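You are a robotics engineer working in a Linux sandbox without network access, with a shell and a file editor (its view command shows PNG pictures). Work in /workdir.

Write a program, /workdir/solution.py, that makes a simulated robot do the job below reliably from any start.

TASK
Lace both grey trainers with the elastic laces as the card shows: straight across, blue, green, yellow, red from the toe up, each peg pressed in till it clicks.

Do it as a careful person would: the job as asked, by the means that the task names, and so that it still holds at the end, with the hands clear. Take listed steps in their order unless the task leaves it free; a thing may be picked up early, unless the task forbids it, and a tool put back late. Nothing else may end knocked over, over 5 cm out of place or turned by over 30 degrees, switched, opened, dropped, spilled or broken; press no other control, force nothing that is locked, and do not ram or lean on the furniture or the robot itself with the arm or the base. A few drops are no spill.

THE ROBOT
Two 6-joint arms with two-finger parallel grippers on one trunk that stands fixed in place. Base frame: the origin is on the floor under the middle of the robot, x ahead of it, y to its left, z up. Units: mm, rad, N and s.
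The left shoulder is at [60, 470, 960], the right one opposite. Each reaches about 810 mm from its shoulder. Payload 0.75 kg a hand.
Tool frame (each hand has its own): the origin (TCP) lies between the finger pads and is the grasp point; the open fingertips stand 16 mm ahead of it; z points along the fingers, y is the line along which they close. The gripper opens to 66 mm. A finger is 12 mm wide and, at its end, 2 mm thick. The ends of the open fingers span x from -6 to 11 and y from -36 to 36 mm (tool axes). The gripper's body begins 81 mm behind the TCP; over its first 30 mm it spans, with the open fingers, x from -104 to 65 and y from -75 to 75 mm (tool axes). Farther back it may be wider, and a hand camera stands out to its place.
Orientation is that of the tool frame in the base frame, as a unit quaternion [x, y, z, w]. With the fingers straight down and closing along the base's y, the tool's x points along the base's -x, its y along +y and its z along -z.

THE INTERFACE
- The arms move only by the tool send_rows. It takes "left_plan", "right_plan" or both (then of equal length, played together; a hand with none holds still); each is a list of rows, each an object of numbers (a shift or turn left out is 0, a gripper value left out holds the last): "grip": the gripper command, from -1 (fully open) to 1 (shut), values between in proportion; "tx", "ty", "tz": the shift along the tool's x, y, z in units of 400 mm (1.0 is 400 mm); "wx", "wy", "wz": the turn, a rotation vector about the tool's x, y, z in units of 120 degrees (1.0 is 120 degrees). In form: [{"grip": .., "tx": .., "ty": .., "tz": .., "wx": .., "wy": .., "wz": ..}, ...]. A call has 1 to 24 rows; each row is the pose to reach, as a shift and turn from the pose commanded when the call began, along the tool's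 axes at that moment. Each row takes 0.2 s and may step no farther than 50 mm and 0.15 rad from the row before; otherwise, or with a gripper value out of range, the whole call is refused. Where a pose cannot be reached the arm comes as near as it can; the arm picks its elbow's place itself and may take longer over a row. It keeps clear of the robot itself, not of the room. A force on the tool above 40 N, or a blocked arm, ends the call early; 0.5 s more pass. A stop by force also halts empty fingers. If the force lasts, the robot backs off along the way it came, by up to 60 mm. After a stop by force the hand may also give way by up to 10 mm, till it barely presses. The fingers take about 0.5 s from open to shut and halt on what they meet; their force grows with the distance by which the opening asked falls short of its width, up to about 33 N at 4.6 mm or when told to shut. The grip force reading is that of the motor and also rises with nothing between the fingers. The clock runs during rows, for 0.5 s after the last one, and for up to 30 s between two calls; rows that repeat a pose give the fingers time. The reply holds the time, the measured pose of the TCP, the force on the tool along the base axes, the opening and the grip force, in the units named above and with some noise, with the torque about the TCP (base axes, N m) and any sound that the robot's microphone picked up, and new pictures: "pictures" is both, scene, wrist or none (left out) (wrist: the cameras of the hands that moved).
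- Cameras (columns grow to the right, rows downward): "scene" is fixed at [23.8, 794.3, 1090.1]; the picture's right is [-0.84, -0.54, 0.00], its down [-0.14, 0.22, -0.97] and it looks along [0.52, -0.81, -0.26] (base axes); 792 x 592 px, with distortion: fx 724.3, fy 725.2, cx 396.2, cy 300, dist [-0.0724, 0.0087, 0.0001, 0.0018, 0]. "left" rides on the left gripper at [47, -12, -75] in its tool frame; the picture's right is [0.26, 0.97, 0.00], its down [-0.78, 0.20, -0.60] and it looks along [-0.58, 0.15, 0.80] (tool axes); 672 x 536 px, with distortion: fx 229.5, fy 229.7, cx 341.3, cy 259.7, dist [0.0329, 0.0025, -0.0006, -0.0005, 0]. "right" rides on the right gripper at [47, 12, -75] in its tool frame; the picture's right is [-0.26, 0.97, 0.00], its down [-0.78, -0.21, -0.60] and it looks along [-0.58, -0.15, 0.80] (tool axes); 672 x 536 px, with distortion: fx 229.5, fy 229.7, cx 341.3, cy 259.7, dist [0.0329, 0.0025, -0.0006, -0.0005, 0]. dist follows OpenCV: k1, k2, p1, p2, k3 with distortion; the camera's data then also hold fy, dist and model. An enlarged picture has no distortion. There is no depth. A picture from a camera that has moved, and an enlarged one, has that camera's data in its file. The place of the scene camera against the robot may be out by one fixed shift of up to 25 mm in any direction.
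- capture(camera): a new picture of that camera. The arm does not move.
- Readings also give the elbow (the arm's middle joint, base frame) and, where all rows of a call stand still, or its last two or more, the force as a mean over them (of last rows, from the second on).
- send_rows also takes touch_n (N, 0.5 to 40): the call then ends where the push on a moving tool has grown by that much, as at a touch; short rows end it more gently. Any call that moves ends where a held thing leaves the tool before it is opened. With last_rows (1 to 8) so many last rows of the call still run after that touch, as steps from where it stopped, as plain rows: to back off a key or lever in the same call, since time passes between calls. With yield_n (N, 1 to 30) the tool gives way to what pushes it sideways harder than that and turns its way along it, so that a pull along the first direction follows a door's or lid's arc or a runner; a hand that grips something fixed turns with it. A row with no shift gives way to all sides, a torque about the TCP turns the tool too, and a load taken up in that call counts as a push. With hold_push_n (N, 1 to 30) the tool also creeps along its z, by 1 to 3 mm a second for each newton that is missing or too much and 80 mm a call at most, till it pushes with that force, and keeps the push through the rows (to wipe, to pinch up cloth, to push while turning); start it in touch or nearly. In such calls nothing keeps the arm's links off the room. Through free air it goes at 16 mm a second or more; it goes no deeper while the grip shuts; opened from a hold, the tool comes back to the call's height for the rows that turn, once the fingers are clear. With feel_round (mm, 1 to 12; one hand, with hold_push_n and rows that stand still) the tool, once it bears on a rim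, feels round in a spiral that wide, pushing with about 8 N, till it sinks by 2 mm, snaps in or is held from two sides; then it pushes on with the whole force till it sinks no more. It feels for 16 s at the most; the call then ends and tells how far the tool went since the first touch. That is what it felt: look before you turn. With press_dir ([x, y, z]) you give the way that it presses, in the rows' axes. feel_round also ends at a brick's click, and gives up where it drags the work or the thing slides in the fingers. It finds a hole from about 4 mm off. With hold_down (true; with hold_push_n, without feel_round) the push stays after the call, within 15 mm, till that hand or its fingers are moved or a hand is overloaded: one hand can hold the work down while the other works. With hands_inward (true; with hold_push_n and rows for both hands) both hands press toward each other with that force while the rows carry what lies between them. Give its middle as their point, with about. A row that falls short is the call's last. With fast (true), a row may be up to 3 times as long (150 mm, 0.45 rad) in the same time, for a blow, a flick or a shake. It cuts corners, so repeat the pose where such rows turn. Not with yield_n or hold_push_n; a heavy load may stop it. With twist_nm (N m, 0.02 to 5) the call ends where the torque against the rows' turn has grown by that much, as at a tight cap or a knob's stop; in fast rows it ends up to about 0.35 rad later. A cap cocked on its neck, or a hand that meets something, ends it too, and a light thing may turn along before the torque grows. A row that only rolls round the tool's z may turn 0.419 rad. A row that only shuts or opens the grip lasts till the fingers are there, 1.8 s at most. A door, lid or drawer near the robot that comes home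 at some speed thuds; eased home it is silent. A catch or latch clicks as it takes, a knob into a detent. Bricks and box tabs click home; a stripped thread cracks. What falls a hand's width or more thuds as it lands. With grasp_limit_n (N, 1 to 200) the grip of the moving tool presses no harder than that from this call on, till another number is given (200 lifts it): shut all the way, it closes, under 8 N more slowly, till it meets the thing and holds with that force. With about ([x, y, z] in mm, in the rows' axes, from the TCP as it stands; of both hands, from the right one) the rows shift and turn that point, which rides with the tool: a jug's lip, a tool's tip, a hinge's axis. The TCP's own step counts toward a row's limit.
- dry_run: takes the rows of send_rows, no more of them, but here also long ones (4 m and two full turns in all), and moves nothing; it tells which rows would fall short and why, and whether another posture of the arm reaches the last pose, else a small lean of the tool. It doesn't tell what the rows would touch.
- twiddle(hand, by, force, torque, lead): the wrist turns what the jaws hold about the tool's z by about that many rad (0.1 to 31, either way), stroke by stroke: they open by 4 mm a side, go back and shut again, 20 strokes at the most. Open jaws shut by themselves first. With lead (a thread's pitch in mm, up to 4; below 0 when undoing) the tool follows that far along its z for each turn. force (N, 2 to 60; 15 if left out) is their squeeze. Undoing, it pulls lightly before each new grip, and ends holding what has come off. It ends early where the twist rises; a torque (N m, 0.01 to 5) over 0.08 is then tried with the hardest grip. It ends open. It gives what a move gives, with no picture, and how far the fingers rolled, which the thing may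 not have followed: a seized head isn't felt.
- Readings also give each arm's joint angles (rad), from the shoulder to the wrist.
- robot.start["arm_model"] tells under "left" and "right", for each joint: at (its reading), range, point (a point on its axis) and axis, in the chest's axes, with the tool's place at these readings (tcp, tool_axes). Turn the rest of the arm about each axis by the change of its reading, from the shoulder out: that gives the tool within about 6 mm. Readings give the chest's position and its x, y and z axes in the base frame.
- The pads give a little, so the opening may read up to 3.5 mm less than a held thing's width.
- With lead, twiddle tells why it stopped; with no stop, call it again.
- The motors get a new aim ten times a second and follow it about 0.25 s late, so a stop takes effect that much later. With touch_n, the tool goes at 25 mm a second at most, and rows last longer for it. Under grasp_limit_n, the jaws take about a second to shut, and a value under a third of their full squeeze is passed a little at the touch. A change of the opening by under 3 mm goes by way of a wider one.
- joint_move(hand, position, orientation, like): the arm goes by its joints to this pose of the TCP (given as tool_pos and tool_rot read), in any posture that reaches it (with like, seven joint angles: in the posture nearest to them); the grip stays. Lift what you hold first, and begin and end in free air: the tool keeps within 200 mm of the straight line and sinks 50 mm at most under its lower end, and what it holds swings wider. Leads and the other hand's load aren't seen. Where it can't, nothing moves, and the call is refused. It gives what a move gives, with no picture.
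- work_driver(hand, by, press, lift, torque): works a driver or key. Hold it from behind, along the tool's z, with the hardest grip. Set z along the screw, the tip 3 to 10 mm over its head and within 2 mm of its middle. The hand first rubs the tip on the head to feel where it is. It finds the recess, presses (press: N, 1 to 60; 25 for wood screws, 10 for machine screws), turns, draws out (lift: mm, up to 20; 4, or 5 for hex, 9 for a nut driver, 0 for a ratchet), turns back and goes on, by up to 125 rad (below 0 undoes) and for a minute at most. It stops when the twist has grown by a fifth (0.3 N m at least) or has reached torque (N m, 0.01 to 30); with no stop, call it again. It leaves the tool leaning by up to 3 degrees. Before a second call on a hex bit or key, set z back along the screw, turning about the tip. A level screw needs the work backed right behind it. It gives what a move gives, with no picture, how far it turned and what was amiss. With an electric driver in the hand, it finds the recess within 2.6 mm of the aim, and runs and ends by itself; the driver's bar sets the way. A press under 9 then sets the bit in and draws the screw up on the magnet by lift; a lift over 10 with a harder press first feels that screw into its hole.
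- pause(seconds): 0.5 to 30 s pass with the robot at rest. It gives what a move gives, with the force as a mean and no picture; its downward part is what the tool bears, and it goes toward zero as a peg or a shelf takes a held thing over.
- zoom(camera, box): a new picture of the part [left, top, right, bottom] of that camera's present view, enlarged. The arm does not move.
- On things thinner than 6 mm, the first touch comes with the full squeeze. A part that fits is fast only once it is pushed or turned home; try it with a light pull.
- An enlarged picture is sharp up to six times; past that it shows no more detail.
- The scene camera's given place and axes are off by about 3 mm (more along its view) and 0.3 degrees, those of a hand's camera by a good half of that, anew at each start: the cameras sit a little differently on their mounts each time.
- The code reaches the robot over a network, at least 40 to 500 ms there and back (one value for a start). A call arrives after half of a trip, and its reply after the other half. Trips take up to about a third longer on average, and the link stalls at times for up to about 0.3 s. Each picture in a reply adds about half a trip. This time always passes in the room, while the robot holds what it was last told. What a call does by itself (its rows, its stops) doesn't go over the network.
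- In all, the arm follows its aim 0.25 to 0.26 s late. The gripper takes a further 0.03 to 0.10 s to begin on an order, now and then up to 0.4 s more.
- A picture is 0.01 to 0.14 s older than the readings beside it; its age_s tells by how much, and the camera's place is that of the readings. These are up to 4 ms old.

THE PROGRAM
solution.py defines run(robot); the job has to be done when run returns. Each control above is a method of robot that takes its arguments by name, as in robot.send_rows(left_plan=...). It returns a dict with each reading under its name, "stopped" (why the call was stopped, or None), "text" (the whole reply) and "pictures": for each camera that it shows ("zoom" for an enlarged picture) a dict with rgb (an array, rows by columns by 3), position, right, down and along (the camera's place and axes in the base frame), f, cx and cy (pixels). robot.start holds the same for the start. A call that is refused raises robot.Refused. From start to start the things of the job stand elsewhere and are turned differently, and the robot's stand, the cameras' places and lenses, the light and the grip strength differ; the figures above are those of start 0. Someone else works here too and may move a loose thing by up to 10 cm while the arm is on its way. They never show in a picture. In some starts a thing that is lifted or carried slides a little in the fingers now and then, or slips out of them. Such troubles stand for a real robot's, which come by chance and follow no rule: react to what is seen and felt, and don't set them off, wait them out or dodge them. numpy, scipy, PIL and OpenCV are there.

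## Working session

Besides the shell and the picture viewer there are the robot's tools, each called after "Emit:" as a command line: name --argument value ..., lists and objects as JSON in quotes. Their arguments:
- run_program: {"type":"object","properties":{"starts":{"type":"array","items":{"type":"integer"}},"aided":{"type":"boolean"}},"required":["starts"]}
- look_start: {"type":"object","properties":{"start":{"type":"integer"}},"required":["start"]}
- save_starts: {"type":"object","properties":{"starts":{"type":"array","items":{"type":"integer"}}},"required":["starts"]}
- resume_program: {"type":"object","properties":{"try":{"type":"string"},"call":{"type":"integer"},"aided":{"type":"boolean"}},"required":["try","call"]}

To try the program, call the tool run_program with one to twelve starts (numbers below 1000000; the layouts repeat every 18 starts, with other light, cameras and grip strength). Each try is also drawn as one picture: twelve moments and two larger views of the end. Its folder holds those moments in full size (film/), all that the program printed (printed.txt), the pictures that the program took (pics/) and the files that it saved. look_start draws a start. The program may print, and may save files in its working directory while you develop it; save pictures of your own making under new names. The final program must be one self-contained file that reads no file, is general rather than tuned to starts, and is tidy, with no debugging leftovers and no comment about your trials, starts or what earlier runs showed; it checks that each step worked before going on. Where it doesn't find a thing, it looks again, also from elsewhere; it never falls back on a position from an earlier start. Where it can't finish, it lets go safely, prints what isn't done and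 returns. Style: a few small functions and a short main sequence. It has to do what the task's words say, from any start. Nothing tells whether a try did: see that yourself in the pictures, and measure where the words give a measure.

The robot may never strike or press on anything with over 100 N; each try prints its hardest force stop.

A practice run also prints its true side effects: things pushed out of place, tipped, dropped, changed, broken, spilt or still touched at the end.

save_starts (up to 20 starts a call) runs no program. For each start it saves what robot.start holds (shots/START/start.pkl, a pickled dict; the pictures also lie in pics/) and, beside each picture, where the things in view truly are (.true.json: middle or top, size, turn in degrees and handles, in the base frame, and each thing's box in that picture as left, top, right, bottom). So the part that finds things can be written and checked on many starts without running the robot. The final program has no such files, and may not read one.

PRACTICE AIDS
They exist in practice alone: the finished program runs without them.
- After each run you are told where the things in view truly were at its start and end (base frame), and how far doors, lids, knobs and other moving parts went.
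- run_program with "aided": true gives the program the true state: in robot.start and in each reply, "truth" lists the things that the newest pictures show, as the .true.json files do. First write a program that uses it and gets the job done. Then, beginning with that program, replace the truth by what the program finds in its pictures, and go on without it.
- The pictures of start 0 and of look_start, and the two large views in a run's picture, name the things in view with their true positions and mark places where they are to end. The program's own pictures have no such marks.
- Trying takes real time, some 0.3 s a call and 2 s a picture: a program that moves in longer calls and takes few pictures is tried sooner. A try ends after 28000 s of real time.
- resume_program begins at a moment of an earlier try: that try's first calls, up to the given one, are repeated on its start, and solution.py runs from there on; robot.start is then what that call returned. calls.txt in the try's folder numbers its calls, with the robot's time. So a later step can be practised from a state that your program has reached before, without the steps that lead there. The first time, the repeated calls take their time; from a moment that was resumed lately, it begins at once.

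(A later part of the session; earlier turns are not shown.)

```bash
cd /workdir && cat src/a_core.py src/b_peg.py
```

```text
from contextlib import suppress
from copy import copy

import cv2
import numpy as np
from scipy.optimize import least_squares
from scipy.spatial import cKDTree
from scipy.spatial.transform import Rotation

X_AXIS, Y_AXIS, UP = np.eye(3)
TABLE = 740.0
TIP = np.array([3.6, 0.0, 16.0])


class Failed(Exception):
    """A step did not work out."""


class NoGrip(Failed):
    """A peg lies where the hand can't take it."""


def retry(step, times=3):
    for _ in range(times - 1):
        with suppress(Failed):
            return step()
    return step()


def norm(v):
    return np.linalg.norm(v, axis=-1)


def unit(v):
    return np.asarray(v, float) / np.maximum(norm(v), 1e-12)[..., None]


def dot(a, b):
    return (a * b).sum(-1)


def angle(a, b):
    return np.arccos(np.clip(dot(unit(a), unit(b)), -1, 1))


def across(v, axis):
    return unit(v - axis * dot(v, axis)[..., None])


def turn(v):
    v = np.asarray(v, float)
    return Rotation.from_rotvec(v.reshape(-1, 3)).as_matrix().reshape(v.shape + (3,))


def about(axis, by):
    return turn(np.asarray(by)[..., None] * axis)


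def turn_of(R):
    return Rotation.from_matrix(R).as_rotvec()


def apply(R, v):
    return (R @ np.asarray(v, float)[..., None])[..., 0]


def inverse(R):
    return np.swapaxes(R, -1, -2)


def frame(z, x):
    """Axes with this z, and with x as near as can be to this x."""
    z, x = np.broadcast_arrays(unit(z), x)
    x = across(x, z)
    return np.stack([x, np.cross(z, x), z], -1)


def leaning(lean, bearing):
    return np.stack(np.broadcast_arrays(np.sin(lean) * np.cos(bearing), np.sin(lean) * np.sin(bearing), np.cos(lean)), -1)


def grid(*values):
    return [v.ravel() for v in np.meshgrid(*values, indexing='ij')]


class View:
    """A picture with its camera's place."""

    def __init__(self, picture):
        self.rgb, self.f = picture['rgb'], picture['f']
        self.p = np.array(picture['position'], float)
        self.R = Rotation.from_matrix(np.array([picture[k] for k in ('right', 'down', 'along')]).T).as_matrix()
        self.K = np.array([[self.f, 0, picture['cx']], [0, picture.get('fy', self.f), picture['cy']], [0, 0, 1.0]])
        self.dist = np.array(picture.get('dist', np.zeros(5)), float)
        self.size = np.array(self.rgb.shape[1::-1])
        self.gains, self.maps = np.ones(3), {}

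    def pixels(self, X):
        Y = (X - self.p) @ self.R
        x = Y[..., :2] / np.maximum(Y[..., 2:], 1.0)
        r2 = np.minimum(dot(x, x), 6.0)[..., None]
        return x * (1 + self.dist[0] * r2 + self.dist[1] * r2 * r2) * self.K.diagonal()[:2] + self.K[:2, 2]

    def shows(self, X, margin=2):
        uv = self.pixels(X)
        return ((uv > margin) & (uv < self.size - margin)).all(-1)

    def scale(self, X):
        """Pixels to the millimetre at a point."""
        return self.f / np.maximum((X - self.p) @ self.R[:, 2], 1.0)

    def rays(self, uv):
        """The rays of pixels in an enlarged picture."""
        x = (np.reshape(uv, (-1, 2)) - self.K[:2, 2]) / self.K.diagonal()[:2]
        return unit(np.c_[x, np.ones(len(x))] @ self.R.T)

    def at_height(self, uv, z):
        d = self.rays(uv)
        return self.p + d * ((z - self.p[2]) / np.minimum(d[:, 2], -0.01))[:, None]


class Arm:
    """One arm: its kinematics, their calibration, its moves and its camera."""
    JOINTS = [0, 1, 3, 4, 5, 6]
    TOOL = frame(X_AXIS, -UP)
    STIFFNESS = 1000 * np.array([110, 280, 250, 55, 150, 12.0])
    CORNERS = np.hstack([grid([4], [-35, 35], [16, -10]), grid([-22, 22], [-60, 60], [-46]), grid([-30, 30], [-75, 75], [-81]),
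                         grid([66], [0], [-70]), grid([-104], [-24, 24], [-100, -135]), grid([-45, 45], [-45, 45], [-150])]).T

    def __init__(self, robot, side):
        self.robot, self.side, self.sign = robot, side, 1 if side == 'left' else -1
        model = robot.start['arm_model'][side]
        points, at = np.array(model['point']), model['at']
        self.limits = np.array(model['range'])[self.JOINTS]
        self.shoulder = points[1] + np.round(robot.start['chest position'], -1)
        self.upper, self.fore, self.hand = norm(np.diff([points[1], points[3], points[5], model['tcp']], axis=0))
        self.bend = angle(points[3] - points[1], UP) - at[1]
        self.offsets, self.mount, self.bias = np.zeros((3, 6))
        self.grip, self.aim, self.synced, self.clicks, self.gains = -1.0, None, False, 0, np.ones(3)
        self.lens = View(self.note(robot.send_rows(**{side + '_plan': [{'tz': 0.0}] * 2}, pictures='wrist'))['pictures'][side])
        self.eye = (self.lens.p - self.p) @ self.R, self.R.T @ self.lens.R

    def forward(self, q):
        q = np.moveaxis(q, -1, 0)
        waist = about(UP, -self.sign * q[0])
        fore = waist @ about(Y_AXIS, q[1] + q[2] - np.pi / 2)
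        R = fore @ about(X_AXIS, -self.sign * q[3]) @ about(Y_AXIS, q[4]) @ about(X_AXIS, -self.sign * q[5]) @ self.TOOL
        elbow = self.shoulder + self.upper * leaning(q[1] + self.bend, -self.sign * q[0])
        return elbow + self.fore * fore[..., 0] + self.hand * R[..., 2], R

    def backward(self, p, R):
        w = p - self.hand * R[..., 2] - self.shoulder
        bearing, d = np.arctan2(w[..., 1], w[..., 0]), norm(w)
        flex = np.arccos(np.clip((d * d - self.upper ** 2 - self.fore ** 2) / (2 * self.upper * self.fore), -1, 1))
        lean = angle(w, UP) - np.arctan2(self.fore * np.sin(flex), self.upper + self.fore * np.cos(flex))
        W = inverse(about(UP, bearing) @ about(Y_AXIS, lean + flex - np.pi / 2)) @ R @ self.TOOL.T
        rolls = np.arctan2(W[..., 1, 0], -W[..., 2, 0]), np.arctan2(W[..., 0, 1], W[..., 0, 2])
        return np.stack([-self.sign * bearing, lean - self.bend, flex + self.bend, -self.sign * rolls[0],
                         np.arccos(np.clip(W[..., 0, 0], -1, 1)), -self.sign * rolls[1]], -1)

    def pose(self, q):
        return self.forward(q + self.offsets)

    def joints(self, p, R):
        return self.backward(p, R) - self.offsets

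    def room(self, q):
        """How far these joint angles are from a limit, a stretched elbow or a straight wrist (rad)."""
        low, high = np.maximum(self.limits[:, 0], [-9, -9, 0.5, -9, 0.2, -9]), np.minimum(self.limits[:, 1] - 0.04, [9, 9, 2.55, 9, 9, 9])
        return np.minimum(q - low, high - q).min(-1)

    def near_stand(self, p, R):
        """By how much the hand at these poses comes too near to the beam that bears the arms, or to its own shoulder (mm)."""
        X = p[..., None, :] + self.CORNERS @ inverse(R) - self.shoulder
        beam = np.hypot(np.maximum(X[..., 0] - 100, 0), np.maximum(X[..., 2] + 140, 0))
        return np.maximum(np.maximum(33 - beam, 115 - norm(X[..., :2])).max(-1), 0)

    def raised(self, q, height):
        """The posture with the fingertips at least this high, and as much nearer or farther as the reach asks for."""
        p, R = self.pose(q)
        if p[2] >= height:
            return q
        p[2] = height
        w = p - self.hand * R[:, 2] - self.shoulder
        span = np.sqrt(np.maximum(np.array([300, 592]) ** 2 - w[2] ** 2, 150 ** 2))
        p[:2] += unit(w[:2]) * (np.clip(norm(w[:2]), *span) - norm(w[:2]))
        return np.clip(np.unwrap([q, self.joints(p, R)], axis=0)[1], self.limits[:, 0] + 0.04, self.limits[:, 1] - 0.04)

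    def note(self, reply):
        self.reply, self.width = reply, reply[self.side + '_grip_width']
        self.clicks += 'snap' in str(reply.get('heard'))
        q = np.array(reply[self.side + '_joint angles'])[self.JOINTS]
        p = self.forward(q + np.vstack([np.zeros(6), 1e-4 * np.eye(6)]))[0]
        J = (p[1:] - p[0]) / 1e-4
        self.q = q + np.linalg.solve(J @ J.T + np.eye(6) * 330 ** 2, J @ (reply[self.side + '_tool_pos'] - p[0]))
        self.p, self.R = self.pose(self.q)
        return reply

    def lag(self, q, way):
        """How far the joints stay from their command, by their weight and friction; way is 1 rising, -1 falling."""
        p, R = self.forward(q)
        reach = norm((p - 110 * R[:, 2] - self.shoulder)[:2])
        rising = np.array([-2.5, 0.01 * reach, 0, -2, -3, -2]) / 1000
        falling = np.array([2.7, 3.5 + 0.061 * reach, 14, 5, 4, 2]) / 1000
        return (rising + falling) / 2 + way * (rising - falling) / 2

    def give(self, q, push):
        """How far the joints give way when the fingertips push with this force."""
        p, R = self.pose(q + np.vstack([np.zeros(6), 1e-4 * np.eye(6)]))
        tips = p + R @ TIP
        return (tips[1:] - tips[0]) / 1e-4 @ push / self.STIFFNESS

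    def sync(self):
        """Set the commanded pose anew; only in free air."""
        q = self.q - self.lag(self.q, 0)
        p, R = self.forward(q)
        try:
            self.note(self.robot.joint_move(hand=self.side, position=list(p), orientation=list(Rotation.from_matrix(R).as_quat()), like=list(np.insert(q, 2, 0))))
            self.aim, self.synced = (p, R), True
        except self.robot.Refused:
            say('SYNC REFUSED', self.q)  #dbg
            self.aim = self.aim or (p, R)

    def send(self, rows, fast=False):
        """Send rows; gives whether they ran to their end."""
        rows = [dict(zip(('grip', 'tx', 'ty', 'tz', 'wx', 'wy', 'wz'), map(float, [self.grip, *row]))) for row in rows]
        try:
            reply = self.note(self.robot.send_rows(**{self.side + '_plan': rows}, fast=bool(fast)))
            if not (reply['stopped'] or 'measured one' in reply['text'] or 'out of reach' in reply['text']):
                return True
            say('STOP', stop_text(reply), self.q)  #dbg
        except self.robot.Refused as refusal:
            say('REFUSED', refusal)  #dbg
            self.wait()
        self.aim, self.synced = self.forward(self.q), False
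        return False

    def wait(self):
        self.note(self.robot.pause(seconds=0.5))

    def follow(self, path, push=np.zeros(3), fast=False):
        """Pass through these joint angles, aiming off by the joints' lag and by what they give under a push (N)."""
        aims, way = [self.aim], np.zeros(6)
        for before, q in zip([self.q, *path], path):
            way = np.clip(way + (q - before) / 0.001, -1, 1)
            (p0, R0), (p, R) = aims[-1], self.forward(q - self.lag(q, way) - self.bias + self.give(q, push))
            w = turn_of(R @ R0.T)
            n = int(max(norm(p - p0) / 48, norm(w) / 0.14) / (3 if fast else 1)) + 1
            aims += [(p0 + s * (p - p0), turn(s * w) @ R0) for s in np.arange(1, n + 1) / n]
        for first in range(1, len(aims), 24):
            (p0, R0), part = self.aim, aims[first:first + 24]
            self.aim = part[-1]
            if not self.send([np.r_[(p - p0) @ R0 / 400, turn_of(R0.T @ R) / np.radians(120)] for p, R in part], fast=fast):
                raise Failed('the arm was stopped')

    def line(self, start, goal, step):
        """The joint angles along a straight move of the fingertips."""
        (p0, R0), (p, R) = start, goal
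        w, shift = turn_of(R @ R0.T), p + R @ TIP - p0 - R0 @ TIP
        n = int(max(norm(shift) / step, norm(w) / 0.07)) + 1
        s = np.arange(n + 1)[:, None] / n
        axes = turn(s * w) @ R0
        return self.joints(p0 + R0 @ TIP + s * shift - axes @ TIP, axes)

    def smooth(self, path):
        return self.room(path[1:]).min() > -0.08 and np.abs(np.diff(path, axis=0)).max() < 0.45

    def miss(self, p, R):
        return self.p + self.R @ TIP - p - R @ TIP

    def go(self, p, R, step=25, within=np.inf, loose=np.zeros(3)):
        """Move straight to a pose, and home in till the fingertips are within so much of it, or thrice that along the loose way."""
        path = self.line((self.p, self.R), (p, R), step)
        if not self.smooth(path):
            say('  OOR', self.room(path[1:]).min().round(2), np.abs(np.diff(path, axis=0)).max().round(2), path[0], path[-1])  #dbg
            raise Failed('a pose is out of reach')
        self.follow(path[1:])
        for count in range(6):
            miss = self.miss(p, R)
            if norm(miss - 2 / 3 * loose * (miss @ loose)) < within * (1 + 0.1 * count):
                break
            self.bias = np.clip(self.bias + 0.6 * (self.q - path[-1]), -0.006, 0.006)
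            self.follow(path[-1:])
        self.count = count  #dbg

    def swing(self, q, fast=True):
        """Go by the joints."""
        self.bias = np.zeros(6)
        if not self.synced:
            self.sync()
        p, R = self.pose(np.linspace(self.q, q, 41))
        pace = max(norm(np.diff(p, axis=0)).max() / 30, norm(turn_of(inverse(R[1:]) @ R[:-1])).max() / 0.11, np.abs(q - self.q).max() / 40 / 0.15)
        path = np.linspace(self.q, q, int(40 * pace / (2.2 if fast else 1)) + 2)
        self.follow([0.8 * path[0] + 0.2 * path[1], *path[1:], q, q], fast=fast)

    def open_to(self, width):
        self.grip = np.clip(1 - width / 33.0, -1, 1)
        self.send(np.zeros((2, 6)))

    def place(self, view):
        """Move a hand picture's camera from where it is read to where it truly is."""
        if not hasattr(view, 'q'):
            R = view.R @ self.eye[1].T
            view.q, view.width, view.gains = self.backward(view.p - R @ self.eye[0], R), self.width, self.gains
        view.tool = p, R = self.pose(view.q)
        view.p, view.R = p + R @ (self.eye[0] + self.mount[:3]), R @ turn(self.mount[3:]) @ self.eye[1]
        return view

    def zoom(self, X, radius):
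        """An enlarged picture that reaches so far round a point."""
        lens = self.lens
        lens.p, lens.R = self.p + self.R @ self.eye[0], self.R @ self.eye[1]
        half = np.clip(lens.scale(X) * radius, 45, 260) * np.array([1.25, 1])
        uv = np.clip(lens.pixels(X), half, lens.size - half)
        return self.place(View(self.robot.zoom(camera=self.side, box=[int(v) for v in np.r_[uv - half, uv + half]])['pictures']['zoom']))


# A lace's length between the middles of its pegs' heads; the tints at which its colour begins and is certain.
LACES = {'blue': (55.5, 0.1, 0.4), 'green': (60.5, 0.15, 0.45), 'yellow': (64.5, 0.58, 0.78), 'red': (69.0, 0.56, 0.74)}
COLOURS = list(LACES)
# A peg: half its head's length, the head's radius and that of its rounded top edge, and how far the pin reaches from its middle.
HEAD, RADIUS, ROUNDING, PIN_TIP = 6.0, 5.7, 1.5, 14.0
CIRCLE = leaning(np.pi / 2, np.arange(48) * np.pi / 24)[:, :2]
SPHERE = leaning(np.arccos(np.linspace(-1, 1, 400)), np.arange(400) * 2.39996)


def sample(img, uv):
    flat = np.zeros((uv.size // 2000 + 1, 1000, 2), np.float32)
    flat.ravel()[:uv.size] = uv.ravel()
    out = cv2.remap(img, flat, None, cv2.INTER_LINEAR, borderMode=cv2.BORDER_REPLICATE)
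    return out.reshape((-1,) + img.shape[2:])[:uv.size // 2].reshape(uv.shape[:-1] + img.shape[2:])


def yellow_glare(rgb):
    """The small patches of a picture that are yellow, but so bright that red and green are both at their limit."""
    r, g, b = cv2.split(cv2.GaussianBlur(rgb.astype(np.float32), (0, 0), 1.0))
    bright = (g > max(0.88 * g.max(), 170)) & (g - b > 8) & (r - g < 0.2 * (g - b))
    _, labels, stats, _ = cv2.connectedComponentsWithStats(bright.astype(np.uint8))
    return (stats[:, 4] < 0.05 * g.size)[labels]


def tint(view, colour):
    """For each pixel, 1 where it has a lace's colour and 0 where it hasn't."""
    if colour not in view.maps:
        balanced = np.minimum(view.rgb * view.gains, 255 * view.gains.min()).astype(np.float32)
        r, g, b = cv2.split(cv2.GaussianBlur(balanced, (0, 0), 0.6))
        if colour == 'blue':
            excess, full = b - np.maximum(r, 0.8 * g), 0.6 * (b + 6)
        elif colour == 'green':
            excess, full = g - np.maximum(r, b), 0.5 * (g + 6)
        elif colour == 'yellow':
            excess, full = g - b - 2 * np.maximum(g - r, 0) - np.maximum(r - 1.8 * g, 0), 0.88 * (g + 6)
            excess = np.where(yellow_glare(view.rgb), full, excess)
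        else:
            excess, full = r - np.maximum(g, b) - 0.2 * np.abs(g - b), 0.8 * (np.minimum(r, 150) + 6)
        low, high = LACES[colour][1:]
        view.maps[colour] = np.clip((excess / full - low) / (high - low), 0, 1)
    return view.maps[colour]


def disc(radius):
    return cv2.getStructuringElement(cv2.MORPH_ELLIPSE, (int(2 * radius) | 1,) * 2)


def solid(view, colour, scale):
    """A colour's map with the highlights on the pegs filled in."""
    return cv2.morphologyEx(tint(view, colour), cv2.MORPH_CLOSE, np.ones((int(3.5 * scale) | 1,) * 2))


def cords(view, colour, scale):
    """Where a picture shows a colour too thin to be a peg's head."""
    coloured = solid(view, colour, 0.6 * scale)
    return cv2.dilate(1.0 * (coloured - cv2.dilate(cv2.morphologyEx(coloured, cv2.MORPH_OPEN, disc(2.8 * scale)), disc(0.7 * scale)) > 0.5), disc(1.3 * scale))


def behind_fingers(view, X):
    """Which points the fingers hide from the hand's camera."""
    p, R = view.tool
    eye, X = (view.p - p) @ R, (X - p) @ R
    share = (np.array([16.5, 13, 9, 4, -3, -12, -25, -40]) - eye[2]) / (X[..., 2:] - eye[2])
    x, y, z = (eye[k] + share * (X[..., k, None] - eye[k]) for k in range(3))
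    back = TIP[2] + 0.5 - z
    return ((share < 1) & (np.abs(x - TIP[0]) < 5.5 + 0.36 * back) & (np.abs(y) > view.width / 2 - 0.3)).any(-1)


class Peg:
    """The middle of a peg's head, its axis toward the pin, and the way in which the cord leaves it."""

    def __init__(self, centre, axis, cord):
        self.centre, self.axis, self.cord = centre, axis, cord

    def moved(self, p, R):
        return Peg(p + apply(R, self.centre), apply(R, self.axis), apply(R, self.cord))

    def seen_from(self, p, R):
        return self.moved(-apply(inverse(R), p), inverse(R))

    def __getitem__(self, i):
        return Peg(self.centre[i], self.axis[i], self.cord[i])

    def axes(self):
        return frame(self.axis, self.cord)

    def nudged(self, x):
        R = turn(x[..., 3:])
        return Peg(self.centre + x[..., :3], apply(R, self.axis), apply(R, self.cord))


class Patch:
    """The part of a picture round a peg, as a bundle of rays; it tells how well a pose of the peg fits it."""

    def __init__(self, view, colour, X, step, corded=True):
        u, w = grid(*[np.arange(-13, 13.1, step)] * 2)
        points = X + np.c_[u, w][np.hypot(u, w) < 13] @ frame(X - view.p, view.R[:, 0]).T[:2]
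        uv, blur = view.pixels(points), 0.35 * step * view.scale(X)
        use = view.shows(points) & ~behind_fingers(view, points) & (sample(view.rgb, uv)[:, :2].min(1) < 235)
        if not corded:
            use &= sample(cords(view, colour, view.scale(X)), uv) < 0.5
        self.view, self.step, self.corded, self.rays = view, step, corded, unit(points[use] - view.p)
        seen = sample(cv2.GaussianBlur(tint(view, colour), (0, 0), blur), uv[use])
        ground = np.percentile(np.r_[seen[seen < 0.6], 0], 65)
        self.seen = np.maximum(seen - ground, 0) / (1 - ground)

    def beside(self, centre, axis):
        """Where a line passes each ray: the distances along and across it, and the cosine and sine between them."""
        e = centre - self.view.p
        depth, cos = e @ self.rays.T, axis @ self.rays.T
        sin = np.sqrt(np.maximum(1 - cos * cos, 1e-6))
        u = (dot(e, axis)[..., None] - depth * cos) / sin
        return u, np.sqrt(np.maximum(dot(e, e)[..., None] - depth * depth - u * u, 0)), cos, sin

    def soft(self, outside):
        return np.clip(0.5 - outside / (1.2 * self.step), 0, 1)

    def rod(self, centre, axis, start, end):
        u, w, _, sin = self.beside(centre, axis)
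        return self.soft(np.hypot(w, np.clip(0, u + start * sin, u + end * sin)) - 1.75)

    def head(self, centre, axis):
        u, w, cos, sin = self.beside(centre, axis)
        edge = np.where(u > 0, ROUNDING, 0.5)
        u = np.abs(u) - (HEAD - edge) * sin
        outside = np.max([u * np.cos(t) + w * np.sin(t) - (RADIUS - edge) * np.hypot(cos * np.cos(t), np.sin(t))
                          for t in (0, .1, .25, .45, .7, 1.0, 1.3, np.pi / 2)], axis=0)
        return self.soft(outside - edge) * (1 - self.rod(centre, axis, 7.0, 12.5) * (cos < 0))

    def misses(self, peg):
        return np.maximum(self.head(peg.centre, peg.axis), self.corded * self.rod(peg.centre, peg.cord, 6, 14)) - self.seen

    def pin_shows(self, centre, axis):
        """Above 0 where the picture has a pin's two edges along this axis, below 0 where it should have them but hasn't."""
        view, along = self.view, np.arange(7.5, 12.1, 0.75)
        side = unit(np.cross(axis, centre - view.p))
        middle = centre + along[:, None] * axis[:, None]
        colours = np.log(sample(view.rgb, view.pixels(middle[:, :, None] + np.arange(-3.3, 3.4, 0.3)[:, None] * side[:, None, None])) + 15.0)
        steps = colours[:, :, 3:] - colours[:, :, :-3]
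        ray = unit(centre - view.p)
        cos = (axis @ ray)[:, None]
        shows = ((cos < 0) | (along * np.sqrt(1 - cos * cos) > HEAD * (np.sqrt(1 - cos * cos) + cos) + 0.5)) & view.shows(middle) & ~behind_fingers(view, middle)
        edges = norm((steps * shows[..., None, None]).sum(1)) / np.maximum(shows.sum(1), 1)[:, None]
        return (np.minimum(np.minimum(edges[:, 2:7].max(1), edges[:, -7:-2].max(1)), 0.5) - 0.2) * shows.mean(1)


def refine(patches, peg, prior=None):
    """Bring a pose to its best fit; gives it with the area that still differs (square millimetres a picture)."""
    steps = np.vstack([np.zeros(6), np.diag([0.1] * 3 + [0.02] * 3)])
    for _ in range(12):
        tried = peg.nudged(steps)
        misses = np.hstack([patch.misses(tried) * patch.step for patch in patches])
        area = np.abs(misses[0]).sum() * patches[0].step / len(patches)
        if prior:
            misses = np.hstack([misses, prior(tried)])
        J = misses[1:] - misses[0]
        peg = peg.nudged(-np.linalg.solve(J @ J.T + 0.01 * np.eye(6), J @ misses[0]) @ steps[1:])
    return peg, area


def fit_peg(views, colour, centre, floor):
    """The pose of the peg whose head is near a point, and the area that doesn't fit. Its pin doesn't reach below the floor."""
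    def sunk(centre, axis):
        return 8 * np.maximum(floor - 2 - (centre + PIN_TIP * axis)[..., 2], 0)
    patches = [Patch(view, colour, centre, 1.0) for view in views]
    cost = sunk(centre, SPHERE) + sum(((patch.head(centre, SPHERE) - patch.seen) ** 2).sum(1) - 25 * patch.pin_shows(centre, SPHERE) for patch in patches)
    stubs = sum((patch.rod(centre, SPHERE, 6, 14) * (1 - 2 * patch.seen) * (norm(np.cross(patch.rays, centre - patch.view.p)) > 8)).sum(1) for patch in patches)
    square = np.where(np.abs(SPHERE @ SPHERE.T) < 0.15, stubs, np.inf)
    cost, fits = cost + square.min(1), []
    for _ in range(3):
        i = cost.argmin()
        cost[SPHERE @ SPHERE[i] > 0.8] = np.inf
        for axis in (SPHERE[i], -SPHERE[i]):
            peg, area = refine(patches, Peg(centre, axis, across(SPHERE[square[i].argmin()], axis)))
            near = unit(peg.axis + 0.06 * np.vstack([np.zeros(3), np.eye(3), -np.eye(3)]))
            fits.append((area + sunk(peg.centre, peg.axis) - 25 * np.mean([patch.pin_shows(peg.centre, near) for patch in patches], axis=0).max(), peg))
    peg = min(fits, key=lambda fit: fit[0])[1]
    return refine([Patch(view, colour, peg.centre, 0.5) for view in views], peg, lambda tried: 5 * tried.cord[:, 2:])


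def head_places(views, colour, X, reach, heights):
    """Roughly where these pictures show pegs' heads of a colour within reach of a point."""
    x, y, z = grid(np.arange(-reach, reach, 2.0), np.arange(-reach, reach, 2.0), np.arange(*heights, 2.0))
    points, fill = np.c_[X[0] + x, X[1] + y, z], []
    for view in views:
        k = view.scale(X)
        fill.append(sample(cv2.GaussianBlur(solid(view, colour, k), (0, 0), 3.5 * k), view.pixels(points)) * view.shows(points, 4 * k))
        points, fill = points[fill[-1] > 0.52], [f[fill[-1] > 0.52] for f in fill]
    score, places = np.mean(fill, axis=0), []
    while score.any() and len(places) < 3:
        places.append(points[score.argmax()])
        score = score * np.all([norm(np.cross(points - places[-1], unit(places[-1] - view.p))) > 9 for view in views], axis=0)
    return places


def cord_piece(views, colour, peg):
    """A piece of cord well clear of a peg, as a pose whose axis runs along it."""
    bends = np.transpose(grid(*[np.arange(-0.03, 0.031, 0.0015)] * 2)) @ frame(peg.cord, peg.axis).T[:2]
    along = np.arange(10, 29, 2.0)[:, None, None]
    points = peg.centre + along * peg.cord + (along - 3) ** 2 * bends
    shown = sum(sample(cv2.GaussianBlur(tint(view, colour), (0, 0), view.scale(peg.centre)), view.pixels(points)).mean(0) for view in views)
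    points = points[:, np.argmax(shown - 200 * dot(bends, bends))]
    way = unit(points[-1] - points[-5])
    return Peg(points[-3], way, across(UP, way))


def track_peg(view, colour, peg):
    """A peg's pose in a single new picture, and the area that doesn't fit. Its depth is taken as known."""
    ray = unit(peg.centre - view.p)

    def near(tried):
        return np.c_[2 * (tried.centre - peg.centre) @ ray, 15 * (tried.axis - peg.axis), 5 * (tried.cord - peg.cord)]
    rough = refine([Patch(view, colour, peg.centre, 1.2)], peg, near)[0]
    return refine([Patch(view, colour, rough.centre, 0.5)], rough, near)


def pitched(view, colour, peg):
    """Set a gripped peg's pitch between the fingers by the edges of its head: the two ends, and the rim that faces the camera."""
    hinge, ray = view.tool[1][:, 1], unit(peg.centre - view.p)
    logs = np.log(cv2.GaussianBlur(view.rgb.astype(np.float32), (0, 0), 0.12 * view.scale(peg.centre)) + 20)
    pitch, shift = grid(np.radians(np.arange(-45, 46, 1.5)), np.arange(-1.5, 1.55, 0.1))
    tried = peg.nudged(np.c_[np.outer(shift, np.cross(ray, hinge)), np.outer(pitch, hinge)])
    arc = apply(about(tried.axis, np.linspace(-0.75, 0.75, 11)[:, None]), -across(ray, tried.axis))
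    way, facing, core = across(tried.axis, ray), np.sign(tried.axis @ ray), RADIUS - ROUNDING

    def edges(*rings, out=0.0):
        X = np.array([tried.centre + np.reshape(radius, (-1, 1)) * arc + along * tried.axis + out * way for radius, along in rings])
        steps = sample(logs, view.pixels(X + 0.1 * way)) - sample(logs, view.pixels(X - 0.1 * way))
        return np.log(0.1 + 5 * norm(steps.mean(1))).mean(0)
    ends = edges((-facing * core, ROUNDING - HEAD), out=-ROUNDING) + edges((facing * RADIUS, HEAD - 0.2))
    rounded = edges(*[(core + ROUNDING * np.sin(t), ROUNDING * (1 - np.cos(t)) - HEAD) for t in np.linspace(0.3, 1.5, 5)])
    top = 3 * rounded - 2 * edges((core - 0.6, -HEAD), (core - 1.2, -HEAD), (RADIUS, -3.7), (RADIUS, -2.9))
    underside = 2 * edges((RADIUS, HEAD - 0.2)) - edges((RADIUS - 1, HEAD - 0.2), (RADIUS, HEAD - 1.2))
    outline = 0.16 * (Patch(view, colour, peg.centre, 0.8, corded=False).misses(tried) ** 2).sum(1)
    return tried[np.argmax(ends + np.where(facing > 0, top, underside) - outline - pitch ** 2 - 0.2 * shift ** 2)]


def held_peg(view, colour, guess):
    """The pose of a gripped peg in the tool's axes, and the area that doesn't fit."""
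    ray = unit(guess.centre - (view.p - view.tool[0]) @ view.tool[1])

    def gripped(tried):
        held = tried.seen_from(*view.tool)
        shift = held.centre - guess.centre
        return np.c_[3 * held.centre[:, 1], 40 * held.axis[:, 1], 0.3 * shift, 0.5 * shift @ ray, 2 * (held.axis - guess.axis), 3 * (held.cord - guess.cord)]
    patch = Patch(view, colour, guess.moved(*view.tool).centre, 0.8, corded=False)
    fits = [refine([patch], guess.nudged(np.array([shift, 0, 0, 0, pitch, 0])).moved(*view.tool), gripped) for shift in (-3, 0, 3) for pitch in (-0.35, 0, 0.35)]
    peg = min(fits, key=lambda fit: fit[1] + norm(gripped(fit[0][None]))[0] ** 2)[0]
    peg, area = refine([Patch(view, colour, peg.centre, 0.35, corded=False)], peg, gripped)
    peg = pitched(view, colour, peg)
    patch, spins = Patch(view, colour, peg.centre, 0.6), np.linspace(-0.8, 0.8, 17)
    ways = about(peg.axis, spins) @ peg.cord
    stubs = patch.rod(peg.centre, ways, 6, 14) * (1 - patch.head(peg.centre, peg.axis)) @ (2 * patch.seen - 1)
    peg.cord = ways[np.argmax(stubs - 30 * spins ** 2)]
    return peg.seen_from(*view.tool), area
```

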